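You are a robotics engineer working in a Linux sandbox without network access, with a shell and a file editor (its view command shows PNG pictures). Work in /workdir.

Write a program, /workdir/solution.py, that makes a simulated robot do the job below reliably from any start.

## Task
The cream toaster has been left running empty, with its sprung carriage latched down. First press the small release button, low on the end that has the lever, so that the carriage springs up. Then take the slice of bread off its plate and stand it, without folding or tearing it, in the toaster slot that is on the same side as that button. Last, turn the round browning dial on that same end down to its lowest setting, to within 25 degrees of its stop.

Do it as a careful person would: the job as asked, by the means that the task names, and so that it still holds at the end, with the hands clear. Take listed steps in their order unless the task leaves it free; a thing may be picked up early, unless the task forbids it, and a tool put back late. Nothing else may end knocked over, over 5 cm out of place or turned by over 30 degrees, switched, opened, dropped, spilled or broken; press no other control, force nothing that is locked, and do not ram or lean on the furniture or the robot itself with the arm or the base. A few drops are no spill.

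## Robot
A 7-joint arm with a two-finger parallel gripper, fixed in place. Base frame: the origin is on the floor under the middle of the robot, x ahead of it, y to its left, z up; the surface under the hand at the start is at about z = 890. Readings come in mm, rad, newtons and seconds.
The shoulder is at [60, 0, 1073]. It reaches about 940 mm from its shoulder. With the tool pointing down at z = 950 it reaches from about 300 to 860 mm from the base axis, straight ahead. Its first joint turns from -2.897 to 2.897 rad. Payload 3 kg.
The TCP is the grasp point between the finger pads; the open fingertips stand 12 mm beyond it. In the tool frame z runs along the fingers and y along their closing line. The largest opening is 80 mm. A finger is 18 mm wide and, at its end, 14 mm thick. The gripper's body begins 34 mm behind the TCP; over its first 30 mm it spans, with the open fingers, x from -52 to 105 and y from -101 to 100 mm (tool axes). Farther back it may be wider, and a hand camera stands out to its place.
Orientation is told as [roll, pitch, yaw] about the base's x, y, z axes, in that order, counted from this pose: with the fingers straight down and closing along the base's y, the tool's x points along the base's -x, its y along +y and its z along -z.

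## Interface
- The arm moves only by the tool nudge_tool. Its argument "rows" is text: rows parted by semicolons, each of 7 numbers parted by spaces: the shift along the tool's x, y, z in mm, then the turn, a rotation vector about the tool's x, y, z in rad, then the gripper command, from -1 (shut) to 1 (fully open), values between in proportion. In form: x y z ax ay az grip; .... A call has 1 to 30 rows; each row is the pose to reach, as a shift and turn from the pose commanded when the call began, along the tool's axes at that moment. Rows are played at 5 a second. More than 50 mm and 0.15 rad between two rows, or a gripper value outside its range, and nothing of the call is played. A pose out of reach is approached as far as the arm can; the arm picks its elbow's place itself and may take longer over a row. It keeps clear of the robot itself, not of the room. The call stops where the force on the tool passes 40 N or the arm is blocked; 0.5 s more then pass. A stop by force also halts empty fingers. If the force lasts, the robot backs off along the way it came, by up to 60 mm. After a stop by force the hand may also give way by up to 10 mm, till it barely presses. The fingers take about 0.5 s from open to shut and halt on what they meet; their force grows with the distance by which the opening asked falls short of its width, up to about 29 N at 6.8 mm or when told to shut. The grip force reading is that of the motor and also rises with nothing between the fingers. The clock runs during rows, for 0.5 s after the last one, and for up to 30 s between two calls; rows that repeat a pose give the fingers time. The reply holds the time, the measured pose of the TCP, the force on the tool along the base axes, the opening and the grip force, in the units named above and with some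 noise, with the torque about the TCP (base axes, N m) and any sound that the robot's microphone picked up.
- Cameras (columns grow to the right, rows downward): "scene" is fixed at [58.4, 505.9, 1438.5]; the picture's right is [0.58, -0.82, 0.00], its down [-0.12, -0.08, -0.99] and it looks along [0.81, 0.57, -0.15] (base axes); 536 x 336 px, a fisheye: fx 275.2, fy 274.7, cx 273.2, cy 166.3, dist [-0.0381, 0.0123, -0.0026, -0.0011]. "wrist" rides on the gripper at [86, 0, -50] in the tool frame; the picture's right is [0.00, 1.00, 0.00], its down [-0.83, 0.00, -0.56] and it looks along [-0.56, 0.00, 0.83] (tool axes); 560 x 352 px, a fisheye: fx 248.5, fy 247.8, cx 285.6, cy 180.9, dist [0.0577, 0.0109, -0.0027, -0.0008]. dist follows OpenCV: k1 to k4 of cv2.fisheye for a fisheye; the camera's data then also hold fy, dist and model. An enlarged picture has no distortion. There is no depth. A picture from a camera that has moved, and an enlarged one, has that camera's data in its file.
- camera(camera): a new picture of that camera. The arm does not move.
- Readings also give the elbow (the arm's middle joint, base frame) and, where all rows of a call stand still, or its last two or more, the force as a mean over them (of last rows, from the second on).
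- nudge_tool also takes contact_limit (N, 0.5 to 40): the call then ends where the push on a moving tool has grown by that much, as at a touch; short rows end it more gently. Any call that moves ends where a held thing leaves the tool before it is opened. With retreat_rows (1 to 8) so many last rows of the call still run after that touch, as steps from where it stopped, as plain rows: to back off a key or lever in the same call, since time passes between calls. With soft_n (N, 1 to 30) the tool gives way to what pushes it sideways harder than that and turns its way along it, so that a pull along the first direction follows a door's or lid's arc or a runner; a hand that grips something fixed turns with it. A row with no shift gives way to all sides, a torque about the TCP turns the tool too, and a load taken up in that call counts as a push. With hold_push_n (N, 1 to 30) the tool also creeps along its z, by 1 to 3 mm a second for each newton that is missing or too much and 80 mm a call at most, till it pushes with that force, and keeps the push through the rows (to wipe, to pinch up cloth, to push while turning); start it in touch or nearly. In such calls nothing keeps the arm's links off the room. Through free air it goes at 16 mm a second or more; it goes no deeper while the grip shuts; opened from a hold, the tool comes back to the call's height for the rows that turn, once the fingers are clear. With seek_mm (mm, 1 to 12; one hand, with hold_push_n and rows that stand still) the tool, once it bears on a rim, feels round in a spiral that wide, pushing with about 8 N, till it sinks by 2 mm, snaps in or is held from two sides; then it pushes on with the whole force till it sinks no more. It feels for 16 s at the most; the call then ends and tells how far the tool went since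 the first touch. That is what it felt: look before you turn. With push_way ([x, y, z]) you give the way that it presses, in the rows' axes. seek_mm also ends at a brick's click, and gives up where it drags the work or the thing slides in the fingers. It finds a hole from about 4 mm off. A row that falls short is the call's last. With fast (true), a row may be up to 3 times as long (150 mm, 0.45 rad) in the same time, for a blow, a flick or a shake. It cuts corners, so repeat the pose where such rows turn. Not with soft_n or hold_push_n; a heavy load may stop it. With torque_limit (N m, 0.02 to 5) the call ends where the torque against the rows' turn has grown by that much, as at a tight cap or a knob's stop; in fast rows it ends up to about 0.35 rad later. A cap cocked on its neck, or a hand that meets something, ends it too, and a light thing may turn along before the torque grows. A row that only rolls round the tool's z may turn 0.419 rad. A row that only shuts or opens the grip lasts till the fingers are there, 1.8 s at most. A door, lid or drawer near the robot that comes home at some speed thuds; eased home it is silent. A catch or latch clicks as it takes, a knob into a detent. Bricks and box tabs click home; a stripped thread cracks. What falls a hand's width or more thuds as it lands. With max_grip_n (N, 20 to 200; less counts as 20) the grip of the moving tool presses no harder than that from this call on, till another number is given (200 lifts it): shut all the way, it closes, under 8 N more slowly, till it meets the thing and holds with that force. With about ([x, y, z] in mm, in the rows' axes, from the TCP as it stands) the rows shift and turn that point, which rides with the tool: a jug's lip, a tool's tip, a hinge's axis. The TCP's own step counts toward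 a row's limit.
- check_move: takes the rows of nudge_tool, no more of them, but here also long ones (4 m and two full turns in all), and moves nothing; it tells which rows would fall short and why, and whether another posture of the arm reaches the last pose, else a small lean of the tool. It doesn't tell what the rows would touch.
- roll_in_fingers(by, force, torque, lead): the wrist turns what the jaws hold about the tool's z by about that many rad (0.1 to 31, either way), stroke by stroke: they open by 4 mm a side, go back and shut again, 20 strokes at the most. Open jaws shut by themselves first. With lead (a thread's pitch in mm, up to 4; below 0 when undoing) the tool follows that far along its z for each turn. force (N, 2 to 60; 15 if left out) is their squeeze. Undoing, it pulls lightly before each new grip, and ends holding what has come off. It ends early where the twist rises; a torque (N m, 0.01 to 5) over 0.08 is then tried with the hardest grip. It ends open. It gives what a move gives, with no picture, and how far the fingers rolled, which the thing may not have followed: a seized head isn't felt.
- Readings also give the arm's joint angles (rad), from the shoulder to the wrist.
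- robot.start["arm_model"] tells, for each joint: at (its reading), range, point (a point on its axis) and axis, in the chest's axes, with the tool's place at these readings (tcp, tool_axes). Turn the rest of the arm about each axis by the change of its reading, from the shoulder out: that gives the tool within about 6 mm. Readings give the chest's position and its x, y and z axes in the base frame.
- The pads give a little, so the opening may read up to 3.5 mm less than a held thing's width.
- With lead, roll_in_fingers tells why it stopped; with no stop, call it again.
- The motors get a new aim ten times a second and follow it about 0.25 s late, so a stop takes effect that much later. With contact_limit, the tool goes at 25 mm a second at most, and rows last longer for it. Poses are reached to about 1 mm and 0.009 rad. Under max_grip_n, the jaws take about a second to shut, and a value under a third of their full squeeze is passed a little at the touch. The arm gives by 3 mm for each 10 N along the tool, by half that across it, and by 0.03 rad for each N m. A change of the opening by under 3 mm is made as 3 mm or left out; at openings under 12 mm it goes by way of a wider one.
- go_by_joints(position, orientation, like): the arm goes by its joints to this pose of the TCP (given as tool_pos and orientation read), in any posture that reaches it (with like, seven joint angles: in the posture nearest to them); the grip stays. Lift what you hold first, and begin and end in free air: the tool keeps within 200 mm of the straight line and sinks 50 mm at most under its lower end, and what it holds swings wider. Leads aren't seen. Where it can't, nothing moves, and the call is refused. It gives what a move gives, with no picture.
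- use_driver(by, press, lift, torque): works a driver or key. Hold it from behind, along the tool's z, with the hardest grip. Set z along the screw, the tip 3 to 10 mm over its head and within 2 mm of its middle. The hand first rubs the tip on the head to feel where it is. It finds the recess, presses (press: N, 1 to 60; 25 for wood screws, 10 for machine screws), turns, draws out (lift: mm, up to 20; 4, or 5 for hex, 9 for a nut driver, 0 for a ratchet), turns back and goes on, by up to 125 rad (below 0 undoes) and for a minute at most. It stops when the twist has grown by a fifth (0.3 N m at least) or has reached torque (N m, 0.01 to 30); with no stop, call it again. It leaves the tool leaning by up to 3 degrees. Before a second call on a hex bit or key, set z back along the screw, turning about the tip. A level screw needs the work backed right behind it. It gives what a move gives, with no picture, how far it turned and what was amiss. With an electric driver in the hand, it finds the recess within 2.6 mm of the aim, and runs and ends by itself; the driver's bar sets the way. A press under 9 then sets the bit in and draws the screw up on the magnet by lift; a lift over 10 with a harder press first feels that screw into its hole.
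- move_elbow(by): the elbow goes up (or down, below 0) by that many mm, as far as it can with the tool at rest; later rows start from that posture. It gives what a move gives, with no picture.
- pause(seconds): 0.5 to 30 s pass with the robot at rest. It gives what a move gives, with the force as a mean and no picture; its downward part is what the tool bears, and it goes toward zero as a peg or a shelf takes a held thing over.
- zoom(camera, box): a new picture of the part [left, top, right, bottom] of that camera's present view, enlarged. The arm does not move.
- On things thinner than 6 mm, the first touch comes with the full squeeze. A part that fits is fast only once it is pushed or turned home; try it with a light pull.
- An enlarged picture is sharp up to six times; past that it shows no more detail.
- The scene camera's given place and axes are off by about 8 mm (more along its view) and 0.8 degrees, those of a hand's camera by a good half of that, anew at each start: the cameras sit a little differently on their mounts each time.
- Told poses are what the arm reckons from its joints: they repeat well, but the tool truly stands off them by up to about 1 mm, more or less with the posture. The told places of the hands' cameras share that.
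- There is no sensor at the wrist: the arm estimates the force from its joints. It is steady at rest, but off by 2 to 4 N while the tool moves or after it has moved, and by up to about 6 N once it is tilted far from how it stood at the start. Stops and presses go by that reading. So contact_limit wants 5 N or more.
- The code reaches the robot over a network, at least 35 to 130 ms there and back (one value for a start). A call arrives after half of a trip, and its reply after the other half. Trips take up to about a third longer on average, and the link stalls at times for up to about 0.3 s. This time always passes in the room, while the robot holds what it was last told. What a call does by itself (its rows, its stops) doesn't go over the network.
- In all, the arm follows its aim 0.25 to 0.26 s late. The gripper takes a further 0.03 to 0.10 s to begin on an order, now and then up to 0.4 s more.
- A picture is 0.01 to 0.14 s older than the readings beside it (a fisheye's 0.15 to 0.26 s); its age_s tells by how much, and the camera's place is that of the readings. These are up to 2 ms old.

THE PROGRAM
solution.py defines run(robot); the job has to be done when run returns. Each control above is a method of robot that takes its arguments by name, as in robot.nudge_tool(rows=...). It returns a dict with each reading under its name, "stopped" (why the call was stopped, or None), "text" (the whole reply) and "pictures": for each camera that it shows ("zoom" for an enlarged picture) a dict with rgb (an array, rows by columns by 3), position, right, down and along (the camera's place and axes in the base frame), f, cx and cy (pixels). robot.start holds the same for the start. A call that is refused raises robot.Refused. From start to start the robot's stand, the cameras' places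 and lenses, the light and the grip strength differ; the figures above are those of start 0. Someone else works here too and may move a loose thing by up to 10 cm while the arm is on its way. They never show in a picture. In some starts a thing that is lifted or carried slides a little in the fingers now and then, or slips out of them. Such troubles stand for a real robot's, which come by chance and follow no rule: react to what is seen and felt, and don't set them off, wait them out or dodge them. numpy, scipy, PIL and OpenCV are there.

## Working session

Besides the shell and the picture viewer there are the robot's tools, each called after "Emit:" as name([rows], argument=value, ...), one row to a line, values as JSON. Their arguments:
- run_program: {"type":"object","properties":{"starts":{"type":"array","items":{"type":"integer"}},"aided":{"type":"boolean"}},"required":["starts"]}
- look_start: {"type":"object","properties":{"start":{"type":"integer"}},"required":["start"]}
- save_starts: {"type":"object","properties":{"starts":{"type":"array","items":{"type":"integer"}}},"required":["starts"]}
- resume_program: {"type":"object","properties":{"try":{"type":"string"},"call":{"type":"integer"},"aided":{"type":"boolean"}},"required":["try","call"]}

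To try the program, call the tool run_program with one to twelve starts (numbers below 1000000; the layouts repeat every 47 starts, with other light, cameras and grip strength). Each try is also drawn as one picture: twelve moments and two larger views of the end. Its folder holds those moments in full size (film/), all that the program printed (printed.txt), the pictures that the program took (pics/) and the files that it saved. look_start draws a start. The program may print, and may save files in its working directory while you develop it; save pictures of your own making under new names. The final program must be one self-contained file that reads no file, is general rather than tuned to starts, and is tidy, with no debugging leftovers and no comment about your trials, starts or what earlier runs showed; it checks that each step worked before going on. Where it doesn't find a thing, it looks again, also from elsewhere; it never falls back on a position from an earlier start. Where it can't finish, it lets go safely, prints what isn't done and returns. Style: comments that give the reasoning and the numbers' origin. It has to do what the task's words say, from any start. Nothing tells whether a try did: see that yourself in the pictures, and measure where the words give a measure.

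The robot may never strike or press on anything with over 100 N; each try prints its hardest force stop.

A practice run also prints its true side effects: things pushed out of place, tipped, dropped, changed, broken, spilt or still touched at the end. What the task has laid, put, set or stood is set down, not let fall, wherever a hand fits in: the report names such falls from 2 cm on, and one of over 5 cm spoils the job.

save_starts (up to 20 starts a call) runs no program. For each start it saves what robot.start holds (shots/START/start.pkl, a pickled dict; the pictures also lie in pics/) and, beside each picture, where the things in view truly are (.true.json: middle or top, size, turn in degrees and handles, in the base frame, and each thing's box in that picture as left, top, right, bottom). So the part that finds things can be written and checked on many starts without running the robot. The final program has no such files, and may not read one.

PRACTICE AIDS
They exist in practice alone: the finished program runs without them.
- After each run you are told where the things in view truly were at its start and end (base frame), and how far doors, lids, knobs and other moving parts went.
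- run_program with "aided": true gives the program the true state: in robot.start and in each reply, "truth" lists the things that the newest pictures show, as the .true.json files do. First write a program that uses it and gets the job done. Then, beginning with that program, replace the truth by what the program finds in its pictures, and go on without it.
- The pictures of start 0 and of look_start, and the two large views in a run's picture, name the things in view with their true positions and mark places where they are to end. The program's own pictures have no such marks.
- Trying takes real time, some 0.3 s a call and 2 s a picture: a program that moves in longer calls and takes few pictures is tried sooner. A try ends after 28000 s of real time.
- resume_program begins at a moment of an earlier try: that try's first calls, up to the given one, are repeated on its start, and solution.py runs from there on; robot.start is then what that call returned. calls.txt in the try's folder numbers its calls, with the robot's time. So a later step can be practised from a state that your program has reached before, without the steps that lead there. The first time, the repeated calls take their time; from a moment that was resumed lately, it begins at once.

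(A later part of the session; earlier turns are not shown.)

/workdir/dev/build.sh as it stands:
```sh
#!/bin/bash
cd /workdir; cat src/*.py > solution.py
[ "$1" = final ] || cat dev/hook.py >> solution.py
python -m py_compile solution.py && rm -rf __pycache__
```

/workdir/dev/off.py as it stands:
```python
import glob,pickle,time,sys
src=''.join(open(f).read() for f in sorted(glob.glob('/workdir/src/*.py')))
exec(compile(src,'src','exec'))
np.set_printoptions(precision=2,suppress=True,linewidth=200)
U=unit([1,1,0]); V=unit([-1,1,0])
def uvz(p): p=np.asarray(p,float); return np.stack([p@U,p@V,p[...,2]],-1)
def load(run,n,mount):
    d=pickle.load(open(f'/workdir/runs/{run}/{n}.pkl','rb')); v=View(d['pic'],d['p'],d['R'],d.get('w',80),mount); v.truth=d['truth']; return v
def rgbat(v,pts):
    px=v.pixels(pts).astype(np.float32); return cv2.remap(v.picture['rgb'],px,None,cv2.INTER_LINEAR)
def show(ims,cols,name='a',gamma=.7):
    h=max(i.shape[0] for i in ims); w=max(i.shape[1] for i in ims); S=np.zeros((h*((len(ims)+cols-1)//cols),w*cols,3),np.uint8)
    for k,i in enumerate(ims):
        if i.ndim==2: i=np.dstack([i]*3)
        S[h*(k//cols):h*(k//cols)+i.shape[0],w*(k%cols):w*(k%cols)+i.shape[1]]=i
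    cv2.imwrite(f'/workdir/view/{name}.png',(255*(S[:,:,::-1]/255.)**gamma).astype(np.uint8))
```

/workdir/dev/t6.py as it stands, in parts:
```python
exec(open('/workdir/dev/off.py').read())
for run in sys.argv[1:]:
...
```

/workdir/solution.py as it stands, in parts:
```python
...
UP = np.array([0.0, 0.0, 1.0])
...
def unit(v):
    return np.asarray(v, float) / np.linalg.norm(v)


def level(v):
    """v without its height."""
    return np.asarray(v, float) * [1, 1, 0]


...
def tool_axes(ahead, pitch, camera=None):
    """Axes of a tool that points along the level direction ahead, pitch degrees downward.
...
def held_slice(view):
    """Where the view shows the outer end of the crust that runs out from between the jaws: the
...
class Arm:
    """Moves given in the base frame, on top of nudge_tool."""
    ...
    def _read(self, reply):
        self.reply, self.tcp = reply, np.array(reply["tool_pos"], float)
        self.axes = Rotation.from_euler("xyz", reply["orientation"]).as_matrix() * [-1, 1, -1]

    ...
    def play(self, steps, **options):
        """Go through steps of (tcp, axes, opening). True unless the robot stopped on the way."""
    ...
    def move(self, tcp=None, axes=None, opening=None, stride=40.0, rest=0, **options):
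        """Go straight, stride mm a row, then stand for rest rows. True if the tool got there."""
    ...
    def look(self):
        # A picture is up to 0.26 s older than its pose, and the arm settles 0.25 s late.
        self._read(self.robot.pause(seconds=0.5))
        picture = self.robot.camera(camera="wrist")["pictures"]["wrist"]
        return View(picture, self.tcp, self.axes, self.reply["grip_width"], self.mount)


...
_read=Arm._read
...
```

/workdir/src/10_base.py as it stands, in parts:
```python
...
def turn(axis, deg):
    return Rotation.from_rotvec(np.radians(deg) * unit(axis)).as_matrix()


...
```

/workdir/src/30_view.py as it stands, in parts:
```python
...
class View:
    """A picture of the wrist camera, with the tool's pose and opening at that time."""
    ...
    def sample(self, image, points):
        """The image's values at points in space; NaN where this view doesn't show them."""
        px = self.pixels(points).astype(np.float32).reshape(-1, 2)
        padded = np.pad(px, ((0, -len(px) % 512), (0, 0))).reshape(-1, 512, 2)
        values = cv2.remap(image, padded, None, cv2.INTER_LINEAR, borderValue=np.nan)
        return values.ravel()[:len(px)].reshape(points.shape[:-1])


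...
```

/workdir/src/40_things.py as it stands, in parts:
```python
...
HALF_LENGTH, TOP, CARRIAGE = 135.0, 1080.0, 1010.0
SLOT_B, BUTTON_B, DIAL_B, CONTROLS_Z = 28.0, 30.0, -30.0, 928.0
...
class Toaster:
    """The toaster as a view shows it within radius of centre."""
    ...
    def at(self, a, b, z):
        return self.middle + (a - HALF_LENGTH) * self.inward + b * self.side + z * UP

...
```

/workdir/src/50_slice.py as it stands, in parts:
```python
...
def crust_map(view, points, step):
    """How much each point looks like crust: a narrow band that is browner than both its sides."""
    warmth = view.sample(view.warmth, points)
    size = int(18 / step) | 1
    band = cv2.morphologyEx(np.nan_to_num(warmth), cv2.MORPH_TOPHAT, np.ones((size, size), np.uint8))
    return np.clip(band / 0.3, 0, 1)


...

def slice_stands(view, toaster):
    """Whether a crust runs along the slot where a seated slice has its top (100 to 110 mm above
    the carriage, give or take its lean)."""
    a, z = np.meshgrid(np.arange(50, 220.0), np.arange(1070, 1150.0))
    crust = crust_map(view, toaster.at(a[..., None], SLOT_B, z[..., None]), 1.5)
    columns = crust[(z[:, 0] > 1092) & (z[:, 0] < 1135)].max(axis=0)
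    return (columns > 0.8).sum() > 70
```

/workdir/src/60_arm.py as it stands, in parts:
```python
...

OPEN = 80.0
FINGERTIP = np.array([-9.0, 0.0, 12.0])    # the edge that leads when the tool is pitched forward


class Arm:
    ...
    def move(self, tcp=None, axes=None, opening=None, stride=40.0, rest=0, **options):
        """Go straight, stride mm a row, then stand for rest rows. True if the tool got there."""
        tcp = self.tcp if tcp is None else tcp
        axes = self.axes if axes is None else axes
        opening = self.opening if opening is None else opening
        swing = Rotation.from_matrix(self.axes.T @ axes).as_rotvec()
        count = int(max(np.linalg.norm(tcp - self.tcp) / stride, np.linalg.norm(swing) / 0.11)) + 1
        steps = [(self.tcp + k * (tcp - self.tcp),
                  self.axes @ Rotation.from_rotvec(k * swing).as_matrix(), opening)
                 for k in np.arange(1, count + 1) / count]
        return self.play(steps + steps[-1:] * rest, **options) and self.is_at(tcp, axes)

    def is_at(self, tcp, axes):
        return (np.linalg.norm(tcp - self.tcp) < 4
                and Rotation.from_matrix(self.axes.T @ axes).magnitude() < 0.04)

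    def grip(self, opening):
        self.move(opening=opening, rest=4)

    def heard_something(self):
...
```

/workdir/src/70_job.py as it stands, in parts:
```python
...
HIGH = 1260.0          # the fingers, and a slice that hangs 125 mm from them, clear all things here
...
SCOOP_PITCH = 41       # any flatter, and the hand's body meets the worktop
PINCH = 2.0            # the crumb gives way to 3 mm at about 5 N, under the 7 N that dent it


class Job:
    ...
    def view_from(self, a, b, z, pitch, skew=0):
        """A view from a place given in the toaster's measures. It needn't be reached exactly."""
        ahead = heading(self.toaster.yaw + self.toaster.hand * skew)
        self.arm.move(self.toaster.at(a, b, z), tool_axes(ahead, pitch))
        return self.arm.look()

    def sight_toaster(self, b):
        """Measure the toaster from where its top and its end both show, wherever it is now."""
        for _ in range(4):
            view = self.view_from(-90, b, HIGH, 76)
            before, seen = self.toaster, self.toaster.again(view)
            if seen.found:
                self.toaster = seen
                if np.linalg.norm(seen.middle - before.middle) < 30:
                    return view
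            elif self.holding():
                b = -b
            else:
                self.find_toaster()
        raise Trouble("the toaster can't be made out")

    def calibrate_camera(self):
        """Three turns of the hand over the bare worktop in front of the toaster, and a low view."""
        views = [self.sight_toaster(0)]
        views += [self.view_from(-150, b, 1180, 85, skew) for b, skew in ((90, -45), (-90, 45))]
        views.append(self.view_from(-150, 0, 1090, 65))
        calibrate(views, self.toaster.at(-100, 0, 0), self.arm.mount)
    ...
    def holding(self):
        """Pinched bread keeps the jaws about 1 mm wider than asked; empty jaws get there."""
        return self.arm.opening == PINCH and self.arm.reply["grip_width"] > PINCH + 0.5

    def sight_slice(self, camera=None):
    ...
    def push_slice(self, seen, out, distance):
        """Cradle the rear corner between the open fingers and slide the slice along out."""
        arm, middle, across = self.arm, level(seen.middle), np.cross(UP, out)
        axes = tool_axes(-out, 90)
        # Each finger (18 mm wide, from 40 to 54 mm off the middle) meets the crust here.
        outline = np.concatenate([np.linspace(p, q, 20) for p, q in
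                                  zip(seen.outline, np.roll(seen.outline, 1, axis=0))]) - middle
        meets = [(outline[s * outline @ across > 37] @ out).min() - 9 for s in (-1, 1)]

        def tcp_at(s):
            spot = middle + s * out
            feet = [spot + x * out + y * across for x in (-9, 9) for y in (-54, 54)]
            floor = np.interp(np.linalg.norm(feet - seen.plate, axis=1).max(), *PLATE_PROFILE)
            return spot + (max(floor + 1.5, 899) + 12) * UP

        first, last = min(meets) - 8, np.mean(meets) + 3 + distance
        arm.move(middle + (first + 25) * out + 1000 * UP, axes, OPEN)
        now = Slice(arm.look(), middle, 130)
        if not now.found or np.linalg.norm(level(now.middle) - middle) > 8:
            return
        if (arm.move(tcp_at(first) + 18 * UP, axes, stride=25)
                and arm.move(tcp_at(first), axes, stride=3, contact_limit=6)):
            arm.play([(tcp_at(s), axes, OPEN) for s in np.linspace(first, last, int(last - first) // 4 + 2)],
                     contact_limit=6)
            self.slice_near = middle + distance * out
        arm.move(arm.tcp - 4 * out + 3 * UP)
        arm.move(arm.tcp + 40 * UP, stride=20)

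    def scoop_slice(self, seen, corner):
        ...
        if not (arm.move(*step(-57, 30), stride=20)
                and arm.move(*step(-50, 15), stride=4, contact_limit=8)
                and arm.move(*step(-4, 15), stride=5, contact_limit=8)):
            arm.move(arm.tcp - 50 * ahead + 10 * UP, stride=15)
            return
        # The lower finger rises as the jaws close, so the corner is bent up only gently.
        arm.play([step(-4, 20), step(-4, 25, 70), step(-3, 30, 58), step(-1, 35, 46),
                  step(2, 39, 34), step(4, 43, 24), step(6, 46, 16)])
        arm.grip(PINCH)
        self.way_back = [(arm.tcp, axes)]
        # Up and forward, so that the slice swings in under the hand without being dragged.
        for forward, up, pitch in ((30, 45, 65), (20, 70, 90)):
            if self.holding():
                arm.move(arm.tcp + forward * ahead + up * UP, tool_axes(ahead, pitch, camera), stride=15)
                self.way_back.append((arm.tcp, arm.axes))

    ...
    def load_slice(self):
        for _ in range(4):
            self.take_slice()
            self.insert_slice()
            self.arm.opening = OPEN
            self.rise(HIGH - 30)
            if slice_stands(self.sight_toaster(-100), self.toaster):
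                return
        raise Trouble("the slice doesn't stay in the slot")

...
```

Emit:
run_program(starts=[3,4], aided=true)

```text
start 3: the program ran to its end; ended at 228 s after 160 calls; force stops 0; side effects: none; picture: runs/015_start3/film.png
truly, at the start (base frame, mm): slice of bread middle [509.0, 240.0, 903.0]; toaster browning dial middle [418.0, 517.0, 928.0], turned to 100.0 degrees (shut 0.0, open 250.0); dish paste tub middle [99.0, 665.0, 908.0], turned -45.0 degrees; kettle switch middle [326.0, 782.0, 928.0], turned to 0.0 degrees (shut 0.0, open 14.0)
truly, at the end (base frame, mm): toaster cancel button middle [378.0, 562.0, 928.0], slid to -0.0 (shut 0.0, open 2.0); slice of bread middle [455.0, 640.0, 1060.0]; left toaster slot top [476.0, 658.0, 1010.0], turned 45.0 degrees; toaster browning dial middle [418.0, 517.0, 928.0], turned to 100.0 degrees (shut 0.0, open 250.0)
truly, parts that move: toaster browning dial turns from 0 (shut) to 250 (open) degrees: 100 at the start, 100 to 100 on the way, 100 at the end; kettle switch turns from 0 (shut) to 14 (open) degrees: 0 at the start, 0 to 0 on the way, 0 at the end; toaster cancel button slides from 0 (shut) to 2 (open) mm: -0 at the start, -0 to 0.5 on the way, -0 at the end; toaster lever slides from 0 (shut) to 76 (open) mm: 75.2 at the start, -0 to 75.2 on the way, -0 at the end; kettle lid turns from 0 (shut) to 82 (open) degrees: -0 at the start, -0 to -0 on the way, -0 at the end; top drawer slides from 0 (shut) to 380 (open) mm: 0 at the start, 0 to 0 on the way, 0 at the end; worktop light switch turns from -9 (shut) to 9 (open) degrees: 9 at the start, 9 to 9 on the way, 9 at the end; spray bottle trigger turns from 0 (shut) to 20 (open) degrees: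 -0 at the start, -0 to -0 on the way, -0 at the end
Not done: stand the slice in the slot, turn the dial down (the slice is nowhere to be seen)

start 4: the program ran to its end; ended at 175 s after 121 calls; force stops 0; side effects: none; picture: runs/015_start4/film.png
truly, at the start (base frame, mm): toaster cancel button middle [308.0, 562.0, 928.0], slid to -0.0 (shut 0.0, open 2.0); slice of bread middle [438.0, 240.0, 903.0]; toaster browning dial middle [348.0, 517.0, 928.0], turned to 100.0 degrees (shut 0.0, open 250.0); side plate middle [438.0, 240.0, 900.0], turned -45.0 degrees; toaster lever middle [404.0, 616.0, 941.0], slid to 75.2 (shut 0.0, open 76.0); toaster middle [426.0, 638.0, 985.0], turned -45.0 degrees
truly, at the end (base frame, mm): toaster cancel button middle [308.0, 562.0, 928.0], slid to -0.0 (shut 0.0, open 2.0); slice of bread middle [382.0, 642.0, 1060.0]; toaster browning dial middle [348.0, 517.0, 928.0], turned to 100.0 degrees (shut 0.0, open 250.0)
truly, parts that move: toaster cancel button slides from 0 (shut) to 2 (open) mm: -0 at the start, -0 to 0.5 on the way, -0 at the end; toaster browning dial turns from 0 (shut) to 250 (open) degrees: 100 at the start, 100 to 100 on the way, 100 at the end; toaster lever slides from 0 (shut) to 76 (open) mm: 75.2 at the start, -0 to 75.4 on the way, -0 at the end; kettle lid turns from 0 (shut) to 82 (open) degrees: -0 at the start, -0 to -0 on the way, -0 at the end; kettle switch turns from 0 (shut) to 14 (open) degrees: 0 at the start, 0 to 0 on the way, 0 at the end; top drawer slides from 0 (shut) to 380 (open) mm: 0 at the start, 0 to 0 on the way, 0 at the end; worktop light switch turns from -9 (shut) to 9 (open) degrees: 9 at the start, 9 to 9 on the way, 9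 at the end; hood light switch turns from -9 (shut) to 9 (open) degrees: 9 at the start, 9 to 9 on the way, 9 at the end
Not done: stand the slice in the slot, turn the dial down (the slice is nowhere to be seen)
```

```bash
cd /workdir && cut -c1-190 runs/015_start3/log.txt | head -60; cat > dev/vs.py <<'E'
exec(open('/workdir/dev/off.py').read())
run=sys.argv[1]; ims=[]
for n in sys.argv[3:]:
    r=run
    if '/' in n: r,n=n.split('/')
    im=pickle.load(open(f'/workdir/runs/{r}/v{int(n):02d}.pkl','rb'))['pic']['rgb'].copy(); cv2.putText(im,n,(4,16),0,.5,(255,255,0)); ims.append(im)
show(ims,int(sys.argv[2]))
E
```

```text
5 v01 [287.5, 249.2, 1259.3] w 80.0 gf 0.0 q [1.3, -0.8, 0.3, 2.3, 0.2, 1.2, -0.0]
5     Toaster face [674.6, 193.9] yaw 43.9 hand -1 merit 9.0 c 0.28 [667.5, 70.7, 928.0]
14 v02 [377.7, 39.4, 1260.5] w 80.0 gf 0.1 q [1.0, -0.9, 0.0, 2.4, -0.0, 1.3, 0.1]
14     Toaster face [676.3, 72.1] yaw 45.2 hand 1 merit 21.1 c 0.52 [667.5, 70.7, 928.0]
22 v03 [586.5, 101.3, 1258.6] w 80.0 gf 0.0 q [0.9, -0.1, 0.1, 1.8, -0.0, 1.2, 0.3]
22     Toaster face [673.6, 70.5] yaw 44.5 hand 1 merit 19.0 c 0.48 [667.5, 70.7, 928.0]
26 v04 [525.0, 192.2, 1180.3] w 80.0 gf 0.1 q [0.9, -0.1, 0.3, 1.9, -0.1, 1.3, 1.3]
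30 v05 [523.5, 11.4, 1180.0] w 80.0 gf 0.0 q [1.0, -0.3, -0.1, 2.1, 0.0, 1.2, -0.7]
34 v06 [523.1, 101.7, 1090.0] w 80.0 gf 0.0 q [0.8, -0.3, 0.2, 2.5, -0.1, 0.5, 0.4]
34     calibrate [ 6.1 -0.4  0. ] [-0.1 -0.5  1. ] 0.24728335905140908
34     Toaster face [668.0, 69.8] yaw 45.2 hand 1 merit 17.0 c 0.76 [667.5, 70.7, 928.0]
37 v07 [538.9, 99.3, 1029.9] w 80.0 gf 0.1 q [0.7, -0.2, 0.3, 2.6, -0.3, 0.2, 0.5]
37     Toaster face [668.8, 70.2] yaw 45.6 hand 1 merit 18.9 c 0.83 [667.5, 70.7, 928.0]
37     carriage_is_up False
39 v08 [613.5, 99.0, 958.1] w 80.0 gf 0.0 q [0.5, 0.2, 0.4, 2.3, -1.7, 0.1, 1.7]
39     Toaster face [668.6, 69.9] yaw 45.6 hand 1 merit 15.4 c 0.80 [667.5, 70.7, 928.0]
46   ! ['heard: pop'] None [648.9, 133.9, 932.9] w 0.0 gf 32.4
50 v09 [538.5, 99.1, 1030.4] w 79.9 gf 0.0 q [0.6, -0.2, 0.4, 2.6, -0.2, 0.2, 0.5]
50     Toaster face [668.5, 70.3] yaw 45.8 hand 1 merit 18.8 c 0.82 [667.5, 70.7, 928.0]
50     carriage_is_up True
54 v10 [373.9, 68.6, 1259.3] w 79.9 gf 0.1 q [0.9, -0.9, 0.1, 2.4, 0.1, 1.3, 0.0]
54     Slice q 0.60 [527.9, -187.5, 909.9] yaw 57 plate [530.7, -189.7] [529.6, -190.2, 903.0] [530.3, -189.5, 900.0]
58 v11 [517.7, -183.8, 1069.8] w 79.9 gf 0.1 q [0.6, -0.2, -0.1, 2.2, -0.0, 1.1, 0.1]
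58     Slice q 0.86 [529.0, -189.3, 909.6] yaw 57 plate [529.8, -189.8] [529.6, -190.2, 903.0] [530.3, -189.5, 900.0]
63 v12 [550.1, -163.3, 999.5] w 79.9 gf 0.1 q [0.7, 0.0, -0.1, 2.3, -0.0, 0.9, -1.1]
63     Slice q 0.93 [530.0, -191.0, 909.9] yaw 57 plate [531.2, -188.8] [529.6, -190.2, 903.0] [530.3, -189.5, 900.0]
73     push_slice done None [array([ 0.1, -1. ,  0. ]), np.float64(68.71)] w 79.9 gf 0.1
76 v13 [480.5, -251.7, 1069.4] w 79.9 gf 0.1 q [0.6, -0.2, -0.3, 2.3, -0.1, 1.0, -1.3]
76     Slice q 0.81 [486.7, -239.9, 920.6] yaw 45 plate [531.2, -189.4] [487.2, -236.9, 910.0] [530.3, -189.5, 900.0]
84 v14 [427.9, -289.3, 1018.1] w 79.9 gf 0.0 q [0.5, -0.2, -0.5, 2.5, 1.0, 1.0, -0.6]
93   ! [] stopped in row 4: the held thing left the tool; the commanded pose is now the measured one [462.8, -260.0, 950.1] w 1.1 gf 41.8
93     scoop_slice done None [array([507.8, 105.6,   0. ])] w 1.1 gf 41.8
101 v15 [478.9, -246.6, 1069.6] w 80.0 gf 0.0 q [0.6, -0.2, -0.2, 2.3, -0.0, 1.0, -1.1]
101     Slice q 0.82 [489.9, -236.0, 919.6] yaw 45 plate [530.8, -190.4] [490.0, -234.1, 909.0] [530.3, -189.5, 900.0]
104 v16 [516.1, -213.9, 1000.0] w 80.0 gf 0.0 q [0.6, -0.0, -0.2, 2.3, -0.0, 0.9, -1.0]
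104     Slice q 0.81 [490.2, -234.9, 919.3] yaw 45 plate [530.2, -190.7] [490.0, -234.1, 909.0] [530.3, -189.5, 900.0]
111     push_slice done None [array([-0.1, -1. ,  0. ]), np.float64(7.74)] w 80.0 gf 0.1
114 v17 [476.4, -247.1, 1069.5] w 80.0 gf 0.1 q [0.6, -0.2, -0.3, 2.3, -0.1, 1.0, -1.1]
114     Slice q 0.82 [478.6, -238.5, 921.3] yaw 36 plate [530.9, -189.8] [480.1, -236.9, 911.0] [530.3, -189.5, 900.0]
122 v18 [416.8, -276.5, 1019.2] w 80.0 gf 0.1 q [0.7, -0.3, -0.6, 2.6, 1.0, 0.8, -0.4]
131     scoop_slice done None [array([490.4, 102.6,   0. ])] w 2.5 gf 6.3
139 v19 [469.9, -243.5, 1069.4] w 80.0 gf 0.1 q [0.7, -0.2, -0.4, 2.3, -0.1, 1.0, -0.9]
139     Slice q 0.81 [497.0, -225.1, 917.3] yaw 38 plate [530.4, -190.6] [499.2, -223.4, 906.0] [530.3, -189.5, 900.0]
142 v20 [525.0, -206.3, 999.9] w 80.0 gf 0.0 q [0.8, -0.0, -0.3, 2.3, -0.0, 0.9, -0.9]
142     Slice q 0.85 [498.1, -224.7, 917.1] yaw 38 plate [530.3, -190.8] [499.2, -223.4, 906.0] [530.3, -189.5, 900.0]
150     push_slice done None [array([-0.2, -1. ,  0. ]), np.float64(21.48)] w 80.0 gf 0.1
153 v21 [471.2, -241.8, 1070.0] w 80.0 gf 0.0 q [0.8, -0.2, -0.4, 2.3, -0.1, 1.0, -0.9]
153     Slice q 0.83 [474.3, -234.9, 921.5] yaw 30 plate [531.0, -189.9] [475.9, -232.6, 911.0] [530.3, -189.5, 900.0]
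160 v22 [409.4, -265.2, 1018.1] w 80.0 gf 0.1 q [0.9, -0.6, -0.9, 2.8, 0.8, 0.5, -0.2]
172   ! [] stopped in row 4: the held thing left the tool; the commanded pose is now the measured one [477.1, -233.4, 993.8] w 2.8 gf 5.4
173     scoop_slice done None [array([477.8, 104.3,   0. ])] w 2.8 gf 4.7
178 v23 [580.3, -31.6, 1259.3] w 2.8 gf 4.8 q [1.1, -0.2, -0.3, 1.9, -0.1, 1.2, 0.1]
178     Toaster face [666.8, 70.8] yaw 44.9 hand 1 merit 18.7 c 0.47 [667.5, 70.7, 928.0]
182 v24 [775.1, 129.1, 1226.8] w 2.8 gf 4.8 q [1.2, 0.3, -0.2, 1.5, -0.2, 0.7, 0.3]
182     held_slice [75. -7.] [[-42.0, 6.0, 94.0], [-40.0, 18.0, 92.0], [75.0, -5.0, 32.0], [78.0, -15.0, 37.0], [19.0, 0.0, 67.0]]
182     Toaster face [657.0, 70.5] yaw 44.9 hand 1 merit 6.3 c 0.49 [667.5, 70.7, 928.0]
186 v25 [776.3, 131.7, 1184.9] w 2.8 gf 4.6 q [1.2, 0.3, -0.2, 1.6, -0.2, 0.6, 0.4]
186     held_slice [75.  -6.7] [[-41.0, 5.0, 94.0], [-39.0, 17.0, 93.0], [75.0, -5.0, 30.0], [79.0, -16.0, 36.0], [20.0, -1.0, 67.0]]
193     insert_slice done True [] w 33.7 gf 0.0
196 v26 [576.9, 0.8, 1259.4] w 79.3 gf 0.1 q [1.2, -0.2, -0.3, 1.9, -0.1, 1.2, 0.1]
```

```bash
cd /workdir && cut -c1-170 runs/015_start4/log.txt | grep -v "^[0-9]* v" | sed -n 11,30p; python dev/vs.py 015_start3 3 14 15 21 23 25 26; sed -n 38,52p runs/015_start3/calls.txt | tr '\n' ';';  grep -n "8[0-9]\.[0-9] s\|9[0-5]\.[0-9] s" runs/015_start3/calls.txt | tr '\n' ';'
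```

```text
47     Slice q 0.61 [478.9, -138.6, 910.1] yaw 57 plate [480.7, -140.4] [479.4, -140.0, 903.0] [479.4, -140.0, 900.0]
52     Slice q 0.84 [478.9, -139.3, 909.7] yaw 57 plate [480.0, -140.0] [479.4, -140.0, 903.0] [479.4, -140.0, 900.0]
56     Slice q 0.90 [479.6, -140.7, 909.7] yaw 57 plate [480.0, -138.0] [479.4, -140.0, 903.0] [479.4, -140.0, 900.0]
67     push_slice done None [array([ 0.1, -1. ,  0. ]), np.float64(68.65)] w 79.9 gf 0.1
70     Slice q 0.79 [438.7, -189.9, 920.3] yaw 40 plate [480.4, -139.2] [439.8, -188.1, 910.0] [479.4, -140.0, 900.0]
89     scoop_slice done None [array([433.1, 107.7,   0. ])] w 2.3 gf 10.6
97     Slice q 0.82 [438.7, -187.7, 920.0] yaw 40 plate [480.4, -139.4] [441.2, -186.7, 909.0] [479.4, -140.0, 900.0]
117     scoop_slice done None [array([431.6, 109.2,   0. ])] w 3.0 gf 4.4
122     Toaster face [615.5, 119.4] yaw 45.5 hand 1 merit 16.2 c 0.45 [618.0, 120.2, 928.0]
126     held_slice [75.  -2.7] [[-43.0, -6.0, 93.0], [-43.0, 6.0, 93.0], [73.0, 2.0, 31.0], [78.0, -9.0, 35.0], [18.0, -3.0, 66.0]]
126     Toaster face [613.8, 118.0] yaw 45.5 hand 1 merit 6.1 c 0.48 [618.0, 120.2, 928.0]
130     held_slice [75.  -3.5] [[-42.0, -4.0, 94.0], [-42.0, 8.0, 94.0], [73.0, 1.0, 29.0], [78.0, -10.0, 34.0], [18.0, -3.0, 66.0]]
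138     insert_slice done True [] w 34.0 gf 0.1
141     Toaster face [615.1, 119.7] yaw 45.1 hand 1 merit 12.3 c 0.37 [618.0, 120.2, 928.0]
141     slice_stands False [724.1, 183.8, 1060.0]
144     Slice q 0.18 [515.1, -169.3, 917.2] yaw 282 plate [480.1, -140.0] [724.1, 183.8, 1060.0] [479.4, -140.0, 900.0]
148     Slice q 0.25 [1020.8, -83.2, 902.0] yaw 180 plate None [724.1, 183.8, 1060.0] [479.4, -140.0, 900.0]
152     Slice q 0.25 [716.6, -349.3, 902.0] yaw 232 plate None [724.1, 183.8, 1060.0] [479.4, -140.0, 900.0]
157     Slice q 0.25 [1036.2, -85.6, 902.0] yaw 10 plate None [724.1, 183.8, 1060.0] [479.4, -140.0, 900.0]
164     Slice q 0.16 [246.5, -405.4, 902.0] yaw 135 plate None [724.1, 183.8, 1060.0] [479.4, -140.0, 900.0]
38 54.5 s pause;39 54.6 s camera;40 57.3 s nudge_tool;41 58.3 s pause;42 58.4 s camera;43 61.5 s nudge_tool;44 62.6 s pause;45 62.6 s camera;46 64.1 s nudge_tool;47 65.9 s nudge_tool;48 71.1 s nudge_tool;49 71.9 s nudge_tool;50 73.1 s nudge_tool;51 74.3 s nudge_tool;52 75.3 s nudge_tool;55:55 80.5 s nudge_tool;56:56 82.7 s nudge_tool;57:57 83.8 s pause;58:58 83.8 s camera;59:59 85.3 s nudge_tool;60:60 86.8 s nudge_tool;61:61 89.4 s nudge_tool;62:62 91.7 s nudge_tool;63:63 93.0 s nudge_tool;64:64 95.0 s nudge_tool;122:122 181.3 s nudge_tool;123:123 182.3 s pause;124:124 182.4 s camera;125:125 183.3 s nudge_tool;126:126 185.0 s nudge_tool;127:127 186.1 s pause;128:128 186.2 s camera;129:129 188.6 s nudge_tool;130:130 190.4 s nudge_tool;131:131 192.1 s nudge_tool;132:132 193.1 s nudge_tool;133:133 194.8 s nudge_tool;134:134 195.9 s pause;
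```

View /workdir/view/a.png

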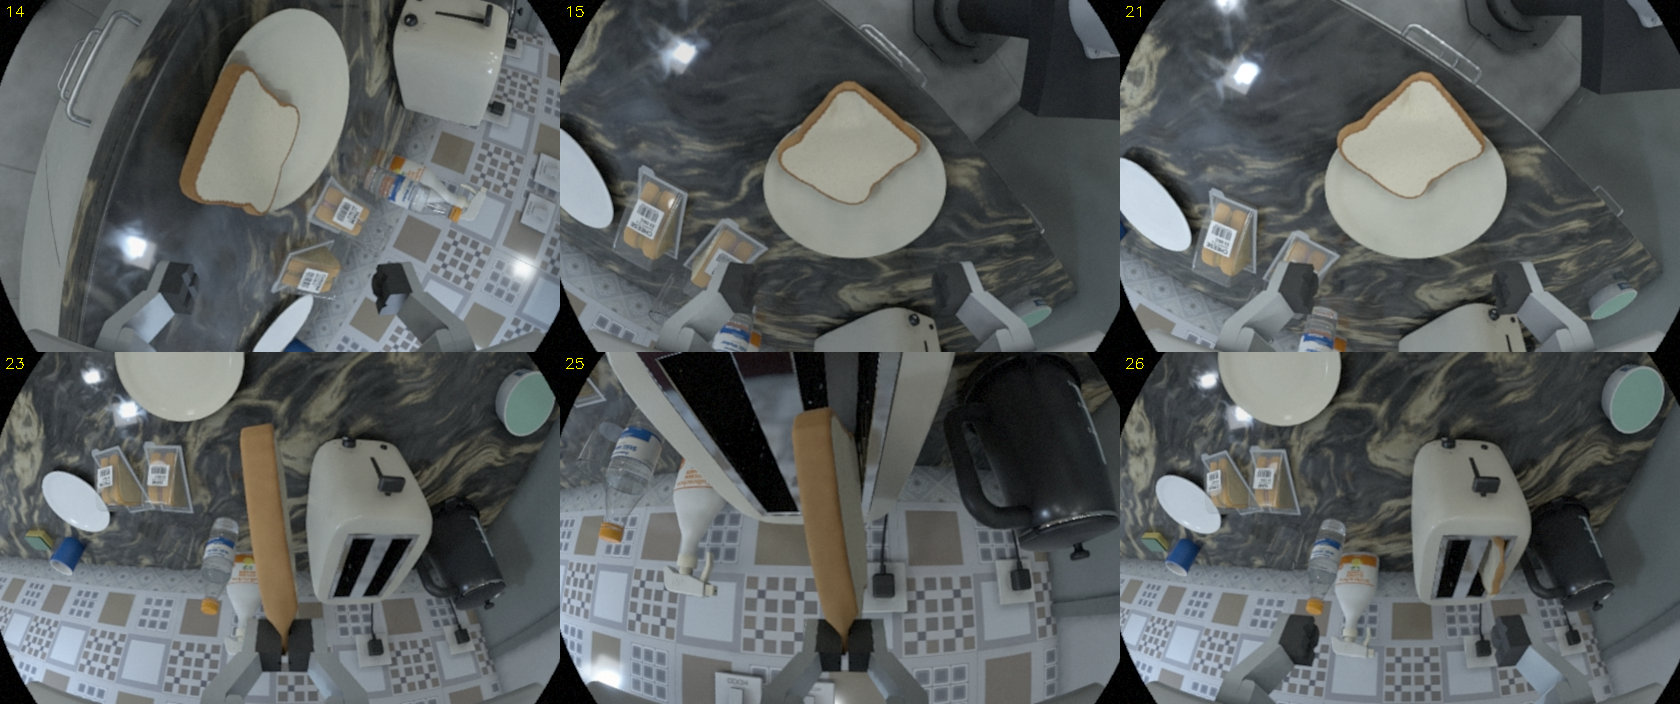

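```bash
cd /workdir && cat > /tmp/x.py <<'E'
def run(robot):
    arm=Arm(robot); arm.opening=16; p,R=arm.tcp.copy(),arm.axes.copy()
    def st(t): r=arm.reply; print(t,'t',r['time'],'w',r['grip_width'],'gf',r['grip_force'],(r['stopped'] or '')[:30])
    st('0')
    for w in (12,9,6,3):
        arm.play([(p,R,w)]); st(w); arm._read(robot.pause(seconds=.5)); st(' pause')
    ahead=unit(level(R[:,2])); cam=R[:,0]
    for forward, up, pitch in ((30, 45, 65), (20, 70, 90)):
        arm.move(arm.tcp + forward * ahead + up * UP, tool_axes(ahead, pitch, cam), stride=15); st('lift')
    for k in range(3):
        arm._read(robot.pause(seconds=3)); st(' pause'); print(held_slice(arm.look()))
    arm.move(arm.tcp,tool_axes(unit(level(-arm.axes[:,0])),52)); st('pitch'); print(held_slice(arm.look()))
    for k in range(2):
        arm._read(robot.pause(seconds=5)); st(' pause'); print(held_slice(arm.look()))
E
cat src/[1-6]*.py /tmp/x.py > solution.py
```

```text
(no output)
```

Emit:
resume_program(try="015_start3", call=62)

```text
start 3: the program ran to its end; ended at 135 s after 28 calls; force stops 0; side effects: bread is still touched; picture: runs/016_start3/film.png
truly, at the start (base frame, mm): slice of bread middle [509.0, 240.0, 903.0]; toaster browning dial middle [418.0, 517.0, 928.0], turned to 100.0 degrees (shut 0.0, open 250.0); dish paste tub middle [99.0, 665.0, 908.0], turned -45.0 degrees; kettle switch middle [326.0, 782.0, 928.0], turned to 0.0 degrees (shut 0.0, open 14.0)
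truly, at the end (base frame, mm): slice of bread middle [541.0, 190.0, 1014.0]; left toaster slot top [476.0, 658.0, 1010.0], turned 45.0 degrees; toaster browning dial middle [418.0, 517.0, 928.0], turned to 100.0 degrees (shut 0.0, open 250.0); side plate middle [509.0, 241.0, 900.0], turned -45.0 degrees; sandwich pack cover middle [722.0, 348.0, 939.0], turned -51.0 degrees; ham sandwich middle [724.0, 350.0, 916.0]; sandwich pack middle [725.0, 350.0, 894.0], turned -51.0 degrees; sandwich pack cover middle [797.0, 266.0, 939.0], turned -37.0 degrees; cheese sandwich middle [799.0, 268.0, 915.0]; sandwich pack middle [799.0, 269.0, 894.0], turned -37.0 degrees; lid middle [756.0, 516.0, 1100.0], turned -45.0 degrees; still water bottle middle [756.0, 516.0, 996.0], turned -45.0 degrees; toaster lever middle [474.0, 616.0, 1016.0], slid to -0.0 (shut 0.0, open 76.0); tumbler middle [855.0, 446.0, 936.0], turned -45.0 degrees
truly, parts that move: toaster browning dial turns from 0 (shut) to 250 (open) degrees: 100 at the start, 100 to 100 on the way, 100 at the end; kettle switch turns from 0 (shut) to 14 (open) degrees: 0 at the start, 0 to 0 on the way, 0 at the end; toaster lever slides from 0 (shut) to 76 (open) mm: 75.2 at the start, -0 to 75.2 on the way, -0 at the end; kettle lid turns from 0 (shut) to 82 (open) degrees: -0 at the start, -0 to -0 on the way, -0 at the end; top drawer slides from 0 (shut) to 380 (open) mm: 0 at the start, 0 to 0 on the way, 0 at the end
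0 t 91.7 w 16.0 gf 0.2 
12 t 92.6 w 11.2 gf 1.0 
 pause t 93.7 w 11.2 gf 1.0 
9 t 95.0 w 8.6 gf 1.5 
 pause t 96.0 w 8.5 gf 1.6 
6 t 97.3 w 6.4 gf 0.5 
 pause t 98.4 w 6.5 gf 0.6 
3 t 99.6 w 3.4 gf 5.9 
 pause t 100.7 w 3.4 gf 5.4 
lift t 102.1 w 3.4 gf 5.4 
lift t 103.6 w 3.4 gf 5.1 
 pause t 107.2 w 3.4 gf 4.6 
[66.79010056 -8.12307692]
 pause t 112.1 w 3.4 gf 4.9 
[66.79010056 -8.12307692]
 pause t 116.9 w 3.4 gf 4.9 
[66.79010056 -8.15178571]
pitch t 120.0 w 3.2 gf 5.2 
[73.90011395 -6.42259786]
 pause t 126.8 w 3.2 gf 5.5 
[74.95770572 -4.11394303]
 pause t 133.5 w 3.2 gf 5.1 
[75.06431389 -4.1669219 ]
```

```bash
cd /workdir && cat >> dev/off.py <<'E'
def lv(run,n):
    d=pickle.load(open(f'/workdir/runs/{run}/v{int(n):02d}.pkl','rb')); v=View(d['pic'],d['p'],d['R'],d['w'],d['mount']); v.truth=d['truth']; return v
E
grep -B2 slice_stands runs/015_start4/log.txt | head -1; cat > dev/t7.py <<'E'
exec(open('/workdir/dev/off.py').read())
ims=[]
for run,n in (('015_start3',26),('015_start4',int(sys.argv[1]))):
    v=lv(run,n); o=np.array(v.truth['toaster browning dial']['pivot']); T=Toaster(v,level(o)+135*U+30*V,30,[45,46],[1])
    a,z=np.meshgrid(np.arange(30,240.0,.5),np.arange(1160,1050,-.5)); pts=T.at(a[...,None],SLOT_B,z[...,None])
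    ims+= [rgbat(v,pts),np.uint8(255*crust_map(v,pts,.75)),np.uint8(np.clip(255*(v.sample(v.warmth,pts)-np.nanmedian(v.warmth)),0,255))]
show(ims,3,gamma=1)
E
python dev/t7.py $(grep -B2 slice_stands runs/015_start4/log.txt | head -1 | sed 's/.* v\([0-9]*\) .*/\1/')
```

```text
141 v19 [525.7, 48.4, 1259.2] w 79.9 gf 0.0 q [0.6, -0.4, 0.3, 2.0, 0.1, 1.2, 0.1]/workdir/dev/t7.py:6: RuntimeWarning: invalid value encountered in cast
  ims+= [rgbat(v,pts),np.uint8(255*crust_map(v,pts,.75)),np.uint8(np.clip(255*(v.sample(v.warmth,pts)-np.nanmedian(v.warmth)),0,255))]
```

View /workdir/view/a.png

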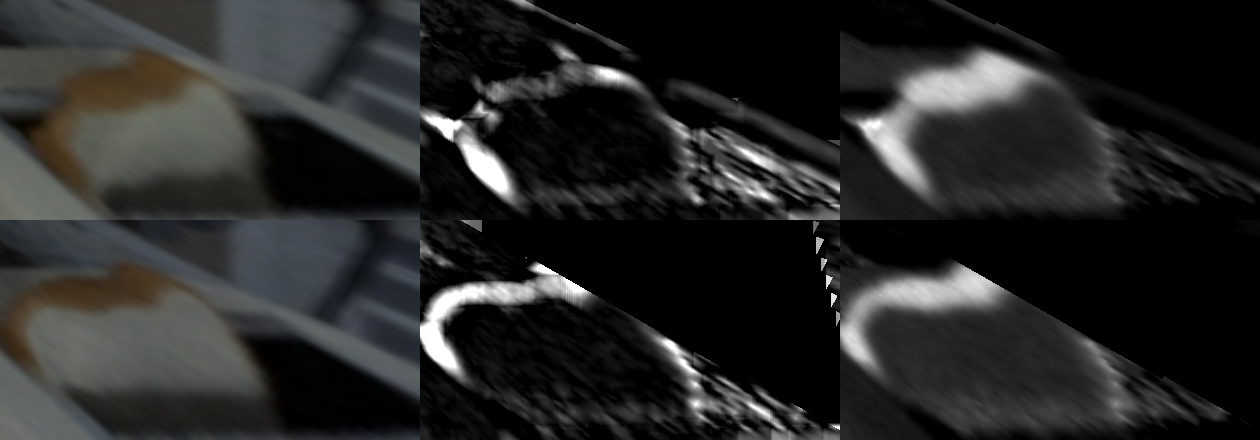

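```bash
cd /workdir && cat > dev/ed.py <<'E'
def ed(f,*pairs):
    p='/workdir/src/'+f; s=open(p).read()
    for a,b in zip(pairs[::2],pairs[1::2]):
        assert s.count(a)==1,(s.count(a),a); s=s.replace(a,b)
    open(p,'w').write(s)
def between(f,a,b,new):
    p='/workdir/src/'+f; s=open(p).read(); i=s.index(a); j=len(s) if b is None else s.index(b,i+1); open(p,'w').write(s[:i]+new+s[j:])
E
python - <<'E'
exec(open('/workdir/dev/ed.py').read())
between('50_slice.py','def slice_stands',None,'''def slice_stands(view, toaster):
    """Whether a view from the side shows crust where a seated slice has its top edge: 100 to
    110 mm above the carriage, give or take its lean."""
    a, z = np.meshgrid(np.arange(45, 225.0), CARRIAGE + np.arange(88, 125.0))
    warmth = view.sample(view.warmth, toaster.at(a[..., None], SLOT_B, z[..., None]))
    brown = warmth - np.nanmedian(view.warmth) > 0.4
    return (brown.sum(axis=0) >= 3).sum() > 60
''')
between('60_arm.py','        swing = Rotation','    def is_at','''        for _ in range(4):
            swing = Rotation.from_matrix(self.axes.T @ axes).as_rotvec()
            count = int(max(np.linalg.norm(tcp - self.tcp) / stride, np.linalg.norm(swing) / 0.11)) + 1
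            steps = [(self.tcp + k * (tcp - self.tcp),
                      self.axes @ Rotation.from_rotvec(k * swing).as_matrix(), opening)
                     for k in np.arange(1, count + 1) / count]
            if self.play(steps + steps[-1:] * rest, **options):
                return self.is_at(tcp, axes)
            # Crumb that yields in the pinch is reported like a thing that has left the tool.
            if not ("left the tool" in self.reply["stopped"] and self.pinching()):
                break
        return False

    def pinching(self):
        """Empty jaws at rest read under 0.3 N, pinched bread 3 N and more."""
        return self.opening == PINCH and self.reply["grip_force"] > 1.2

''')
ed('60_arm.py','OPEN = 80.0\n','OPEN = 80.0\nPINCH = 3.0                                # holds the crumb with about 5 N; 7 N would dent it\n',
'''        self.move(opening=opening, rest=4)
''','''        self.play([(self.tcp, self.axes, opening)] * 2)
''')
ed('70_job.py','PINCH = 2.0            # the crumb gives way to 3 mm at about 5 N, under the 7 N that dent it\n','',
'''        """Pinched bread keeps the jaws about 1 mm wider than asked; empty jaws get there."""
        return self.arm.opening == PINCH and self.arm.reply["grip_width"] > PINCH + 0.5
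''','''        """By feel, and by eye as well before the slice is given up for lost."""
        arm = self.arm
        return arm.pinching() or (arm.opening == PINCH and held_slice(arm.look()) is not None)
''','''        arm.grip(PINCH)
''','''        for opening in (12, 9, 6, PINCH):      # closing in one go would overshoot
            arm.grip(opening)
''','''            if slice_stands(self.sight_toaster(-100), self.toaster):
''','''            if slice_stands(self.view_from(50, -170, HIGH - 30, 70, 55), self.toaster):
''','''        meets = [(outline[s * outline @ across > 37] @ out).min() - 9 for s in (-1, 1)]
''','''
        def meeting(offset):
            return [(outline[s * (outline @ across - offset) > 39] @ out).min() - 9 for s in (-1, 1)]

        # Both fingers should meet it at once, or the slice would turn.
        offset = min(np.arange(-10, 10.1, 0.5), key=lambda offset: np.ptp(meeting(offset)))
        meets = meeting(offset)
''','spot = middle + s * out\n','spot = middle + s * out + offset * across\n',
'np.mean(meets) + 3 + distance','np.mean(meets) + 1 + distance')
E
dev/build.sh
```

```text
(no output)
```

Emit:
run_program(starts=[5,6,7,8], aided=true)

```text
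start 5: the program ran to its end; ended at 154 s after 110 calls; force stops 0; side effects: none; picture: runs/017_start5/film.png
truly, at the start (base frame, mm): toaster cancel button middle [343.0, 527.0, 928.0], slid to -0.0 (shut 0.0, open 2.0); slice of bread middle [473.0, 204.0, 903.0]; toaster browning dial middle [383.0, 482.0, 928.0], turned to 100.0 degrees (shut 0.0, open 250.0); toaster middle [461.0, 603.0, 985.0], turned -45.0 degrees; toaster lever middle [439.0, 581.0, 941.0], slid to 75.2 (shut 0.0, open 76.0); side plate middle [474.0, 205.0, 900.0], turned -45.0 degrees; lid middle [721.0, 481.0, 1100.0], turned -45.0 degrees
truly, at the end (base frame, mm): toaster cancel button middle [343.0, 528.0, 928.0], slid to -0.0 (shut 0.0, open 2.0); slice of bread middle [418.0, 608.0, 1060.0]; toaster browning dial middle [382.0, 482.0, 928.0], turned to 0.0 degrees (shut 0.0, open 250.0); toaster lever middle [439.0, 581.0, 1016.0], slid to -0.0 (shut 0.0, open 76.0); toaster middle [461.0, 603.0, 985.0], turned -45.0 degrees; side plate middle [474.0, 205.0, 900.0], turned -45.0 degrees; dish paste tub middle [63.0, 629.0, 908.0], turned -45.0 degrees; kettle switch middle [290.0, 747.0, 928.0], turned to 0.0 degrees (shut 0.0, open 14.0); lid middle [721.0, 481.0, 1100.0], turned -45.0 degrees
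truly, parts that move: toaster cancel button slides from 0 (shut) to 2 (open) mm: -0 at the start, -0 to 1 on the way, -0 at the end; toaster browning dial turns from 0 (shut) to 250 (open) degrees: 100 at the start, 0 to 100.1 on the way, 0 at the end; toaster lever slides from 0 (shut) to 76 (open) mm: 75.2 at the start, -0 to 75.4 on the way, -0 at the end; kettle lid turns from 0 (shut) to 82 (open) degrees: -0 at the start, -0 to -0 on the way, -0 at the end; kettle switch turns from 0 (shut) to 14 (open) degrees: 0 at the start, 0 to 0 on the way, 0 at the end; top drawer slides from 0 (shut) to 380 (open) mm: 0 at the start, 0 to 0 on the way, 0 at the end; hood light switch turns from -9 (shut) to 9 (open) degrees: 9 at the start, 9 to 9 on the way, 9 at the end; worktop light switch turns from -9 (shut) to 9 (open) degrees: 9 at the start, 9 to 9 on the way, 9 at the end

start 6: the program ran to its end; ended at 167 s after 115 calls; force stops 0; side effects: none; picture: runs/017_start6/film.png
truly, at the start (base frame, mm): slice of bread middle [473.0, 275.0, 903.0]; toaster browning dial middle [383.0, 553.0, 928.0], turned to 100.0 degrees (shut 0.0, open 250.0); dish paste tub middle [63.0, 700.0, 908.0], turned -45.0 degrees
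truly, at the end (base frame, mm): toaster cancel button middle [343.0, 598.0, 928.0], slid to -0.0 (shut 0.0, open 2.0); slice of bread middle [418.0, 679.0, 1060.0]; left toaster slot top [441.0, 693.0, 1010.0], turned 45.0 degrees; toaster browning dial middle [383.0, 553.0, 928.0], turned to 0.0 degrees (shut 0.0, open 250.0); toaster lever middle [439.0, 652.0, 1016.0], slid to -0.0 (shut 0.0, open 76.0); toaster middle [461.0, 674.0, 985.0], turned -45.0 degrees; side plate middle [474.0, 276.0, 900.0], turned -45.0 degrees; dish paste tub middle [63.0, 700.0, 908.0], turned -45.0 degrees; kettle switch middle [290.0, 817.0, 928.0], turned to 0.0 degrees (shut 0.0, open 14.0); lid middle [721.0, 552.0, 1100.0], turned -45.0 degrees
truly, parts that move: toaster browning dial turns from 0 (shut) to 250 (open) degrees: 100 at the start, -0 to 100 on the way, 0 at the end; toaster cancel button slides from 0 (shut) to 2 (open) mm: -0 at the start, -0 to 0.5 on the way, -0 at the end; toaster lever slides from 0 (shut) to 76 (open) mm: 75.2 at the start, -0 to 75.4 on the way, -0 at the end; kettle lid turns from 0 (shut) to 82 (open) degrees: -0 at the start, -0 to -0 on the way, -0 at the end; kettle switch turns from 0 (shut) to 14 (open) degrees: 0 at the start, 0 to 0 on the way, 0 at the end; top drawer slides from 0 (shut) to 380 (open) mm: 0 at the start, 0 to 0 on the way, 0 at the end; worktop light switch turns from -9 (shut) to 9 (open) degrees: 9 at the start, 9 to 9 on the way, 9 at the end; spray bottle trigger turns from 0 (shut) to 20 (open) degrees: -0 at the start, -0 to -0 on the way, -0 at the end

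start 7: the program ran to its end; ended at 162 s after 123 calls; force stops 0; side effects: none; picture: runs/017_start7/film.png
truly, at the start (base frame, mm): toaster cancel button middle [272.0, 527.0, 928.0], slid to -0.0 (shut 0.0, open 2.0); slice of bread middle [403.0, 204.0, 903.0]; left toaster slot top [371.0, 622.0, 935.0], turned 45.0 degrees; toaster browning dial middle [312.0, 482.0, 928.0], turned to 100.0 degrees (shut 0.0, open 250.0); dish paste tub middle [-7.0, 629.0, 908.0], turned -45.0 degrees; kettle switch middle [220.0, 747.0, 928.0], turned to 0.0 degrees (shut 0.0, open 14.0); toaster lever middle [368.0, 581.0, 941.0], slid to 75.2 (shut 0.0, open 76.0); toaster middle [390.0, 602.0, 985.0], turned -45.0 degrees
truly, at the end (base frame, mm): toaster cancel button middle [272.0, 527.0, 928.0], slid to -0.0 (shut 0.0, open 2.0); slice of bread middle [349.0, 608.0, 1059.0]; toaster browning dial middle [312.0, 482.0, 928.0], turned to 0.0 degrees (shut 0.0, open 250.0); toaster lever middle [368.0, 581.0, 1016.0], slid to -0.0 (shut 0.0, open 76.0); toaster middle [390.0, 603.0, 985.0], turned -45.0 degrees; side plate middle [403.0, 205.0, 900.0], turned -45.0 degrees; dish paste tub middle [-7.0, 629.0, 908.0], turned -45.0 degrees; kettle switch middle [220.0, 747.0, 928.0], turned to 0.0 degrees (shut 0.0, open 14.0); lid middle [651.0, 481.0, 1100.0], turned -45.0 degrees
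truly, parts that move: toaster cancel button slides from 0 (shut) to 2 (open) mm: -0 at the start, -0 to 0.9 on the way, -0 at the end; toaster browning dial turns from 0 (shut) to 250 (open) degrees: 100 at the start, 0 to 100 on the way, 0 at the end; kettle switch turns from 0 (shut) to 14 (open) degrees: 0 at the start, 0 to 0 on the way, 0 at the end; toaster lever slides from 0 (shut) to 76 (open) mm: 75.2 at the start, -0 to 75.4 on the way, -0 at the end; kettle lid turns from 0 (shut) to 82 (open) degrees: -0 at the start, -0 to -0 on the way, -0 at the end; top drawer slides from 0 (shut) to 380 (open) mm: 0 at the start, 0 to 0 on the way, 0 at the end; spray bottle trigger turns from 0 (shut) to 20 (open) degrees: -0 at the start, -0 to -0 on the way, -0 at the end; hood light switch turns from -9 (shut) to 9 (open) degrees: 9 at the start, 9 to 9 on the way, 9 at the end

start 8: the program ran to its end; ended at 171 s after 118 calls; force stops 0; side effects: none; picture: runs/017_start8/film.png
truly, at the start (base frame, mm): toaster cancel button middle [378.0, 492.0, 928.0], slid to -0.0 (shut 0.0, open 2.0); slice of bread middle [509.0, 169.0, 903.0]; toaster browning dial middle [418.0, 447.0, 928.0], turned to 100.0 degrees (shut 0.0, open 250.0); side plate middle [509.0, 170.0, 900.0], turned -45.0 degrees; toaster lever middle [474.0, 545.0, 941.0], slid to 75.2 (shut 0.0, open 76.0); toaster middle [496.0, 567.0, 985.0], turned -45.0 degrees; sandwich pack cover middle [722.0, 277.0, 939.0], turned -51.0 degrees; ham sandwich middle [724.0, 280.0, 916.0]
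truly, at the end (base frame, mm): toaster cancel button middle [378.0, 492.0, 928.0], slid to -0.0 (shut 0.0, open 2.0); slice of bread middle [453.0, 574.0, 1060.0]; left toaster slot top [477.0, 587.0, 1010.0], turned 45.0 degrees; toaster browning dial middle [418.0, 447.0, 928.0], turned to 0.0 degrees (shut 0.0, open 250.0); toaster lever middle [474.0, 545.0, 1016.0], slid to -0.0 (shut 0.0, open 76.0); toaster middle [496.0, 567.0, 985.0], turned -45.0 degrees; side plate middle [509.0, 170.0, 900.0], turned -45.0 degrees; dish paste tub middle [99.0, 594.0, 908.0], turned -45.0 degrees; kettle switch middle [326.0, 711.0, 928.0], turned to 0.0 degrees (shut 0.0, open 14.0); lid middle [757.0, 445.0, 1100.0], turned -45.0 degrees
truly, parts that move: toaster cancel button slides from 0 (shut) to 2 (open) mm: -0 at the start, -0 to 1 on the way, -0 at the end; toaster browning dial turns from 0 (shut) to 250 (open) degrees: 100 at the start, 0 to 100.3 on the way, 0 at the end; toaster lever slides from 0 (shut) to 76 (open) mm: 75.2 at the start, -0 to 75.4 on the way, -0 at the end; kettle lid turns from 0 (shut) to 82 (open) degrees: -0 at the start, -0 to -0 on the way, -0 at the end; kettle switch turns from 0 (shut) to 14 (open) degrees: 0 at the start, 0 to 0 on the way, 0 at the end; top drawer slides from 0 (shut) to 380 (open) mm: 0 at the start, 0 to 0 on the way, 0 at the end; worktop light switch turns from -9 (shut) to 9 (open) degrees: 9 at the start, 9 to 9 on the way, 9 at the end; spray bottle trigger turns from 0 (shut) to 20 (open) degrees: -0 at the start, -0 to -0 on the way, -0 at the end
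```

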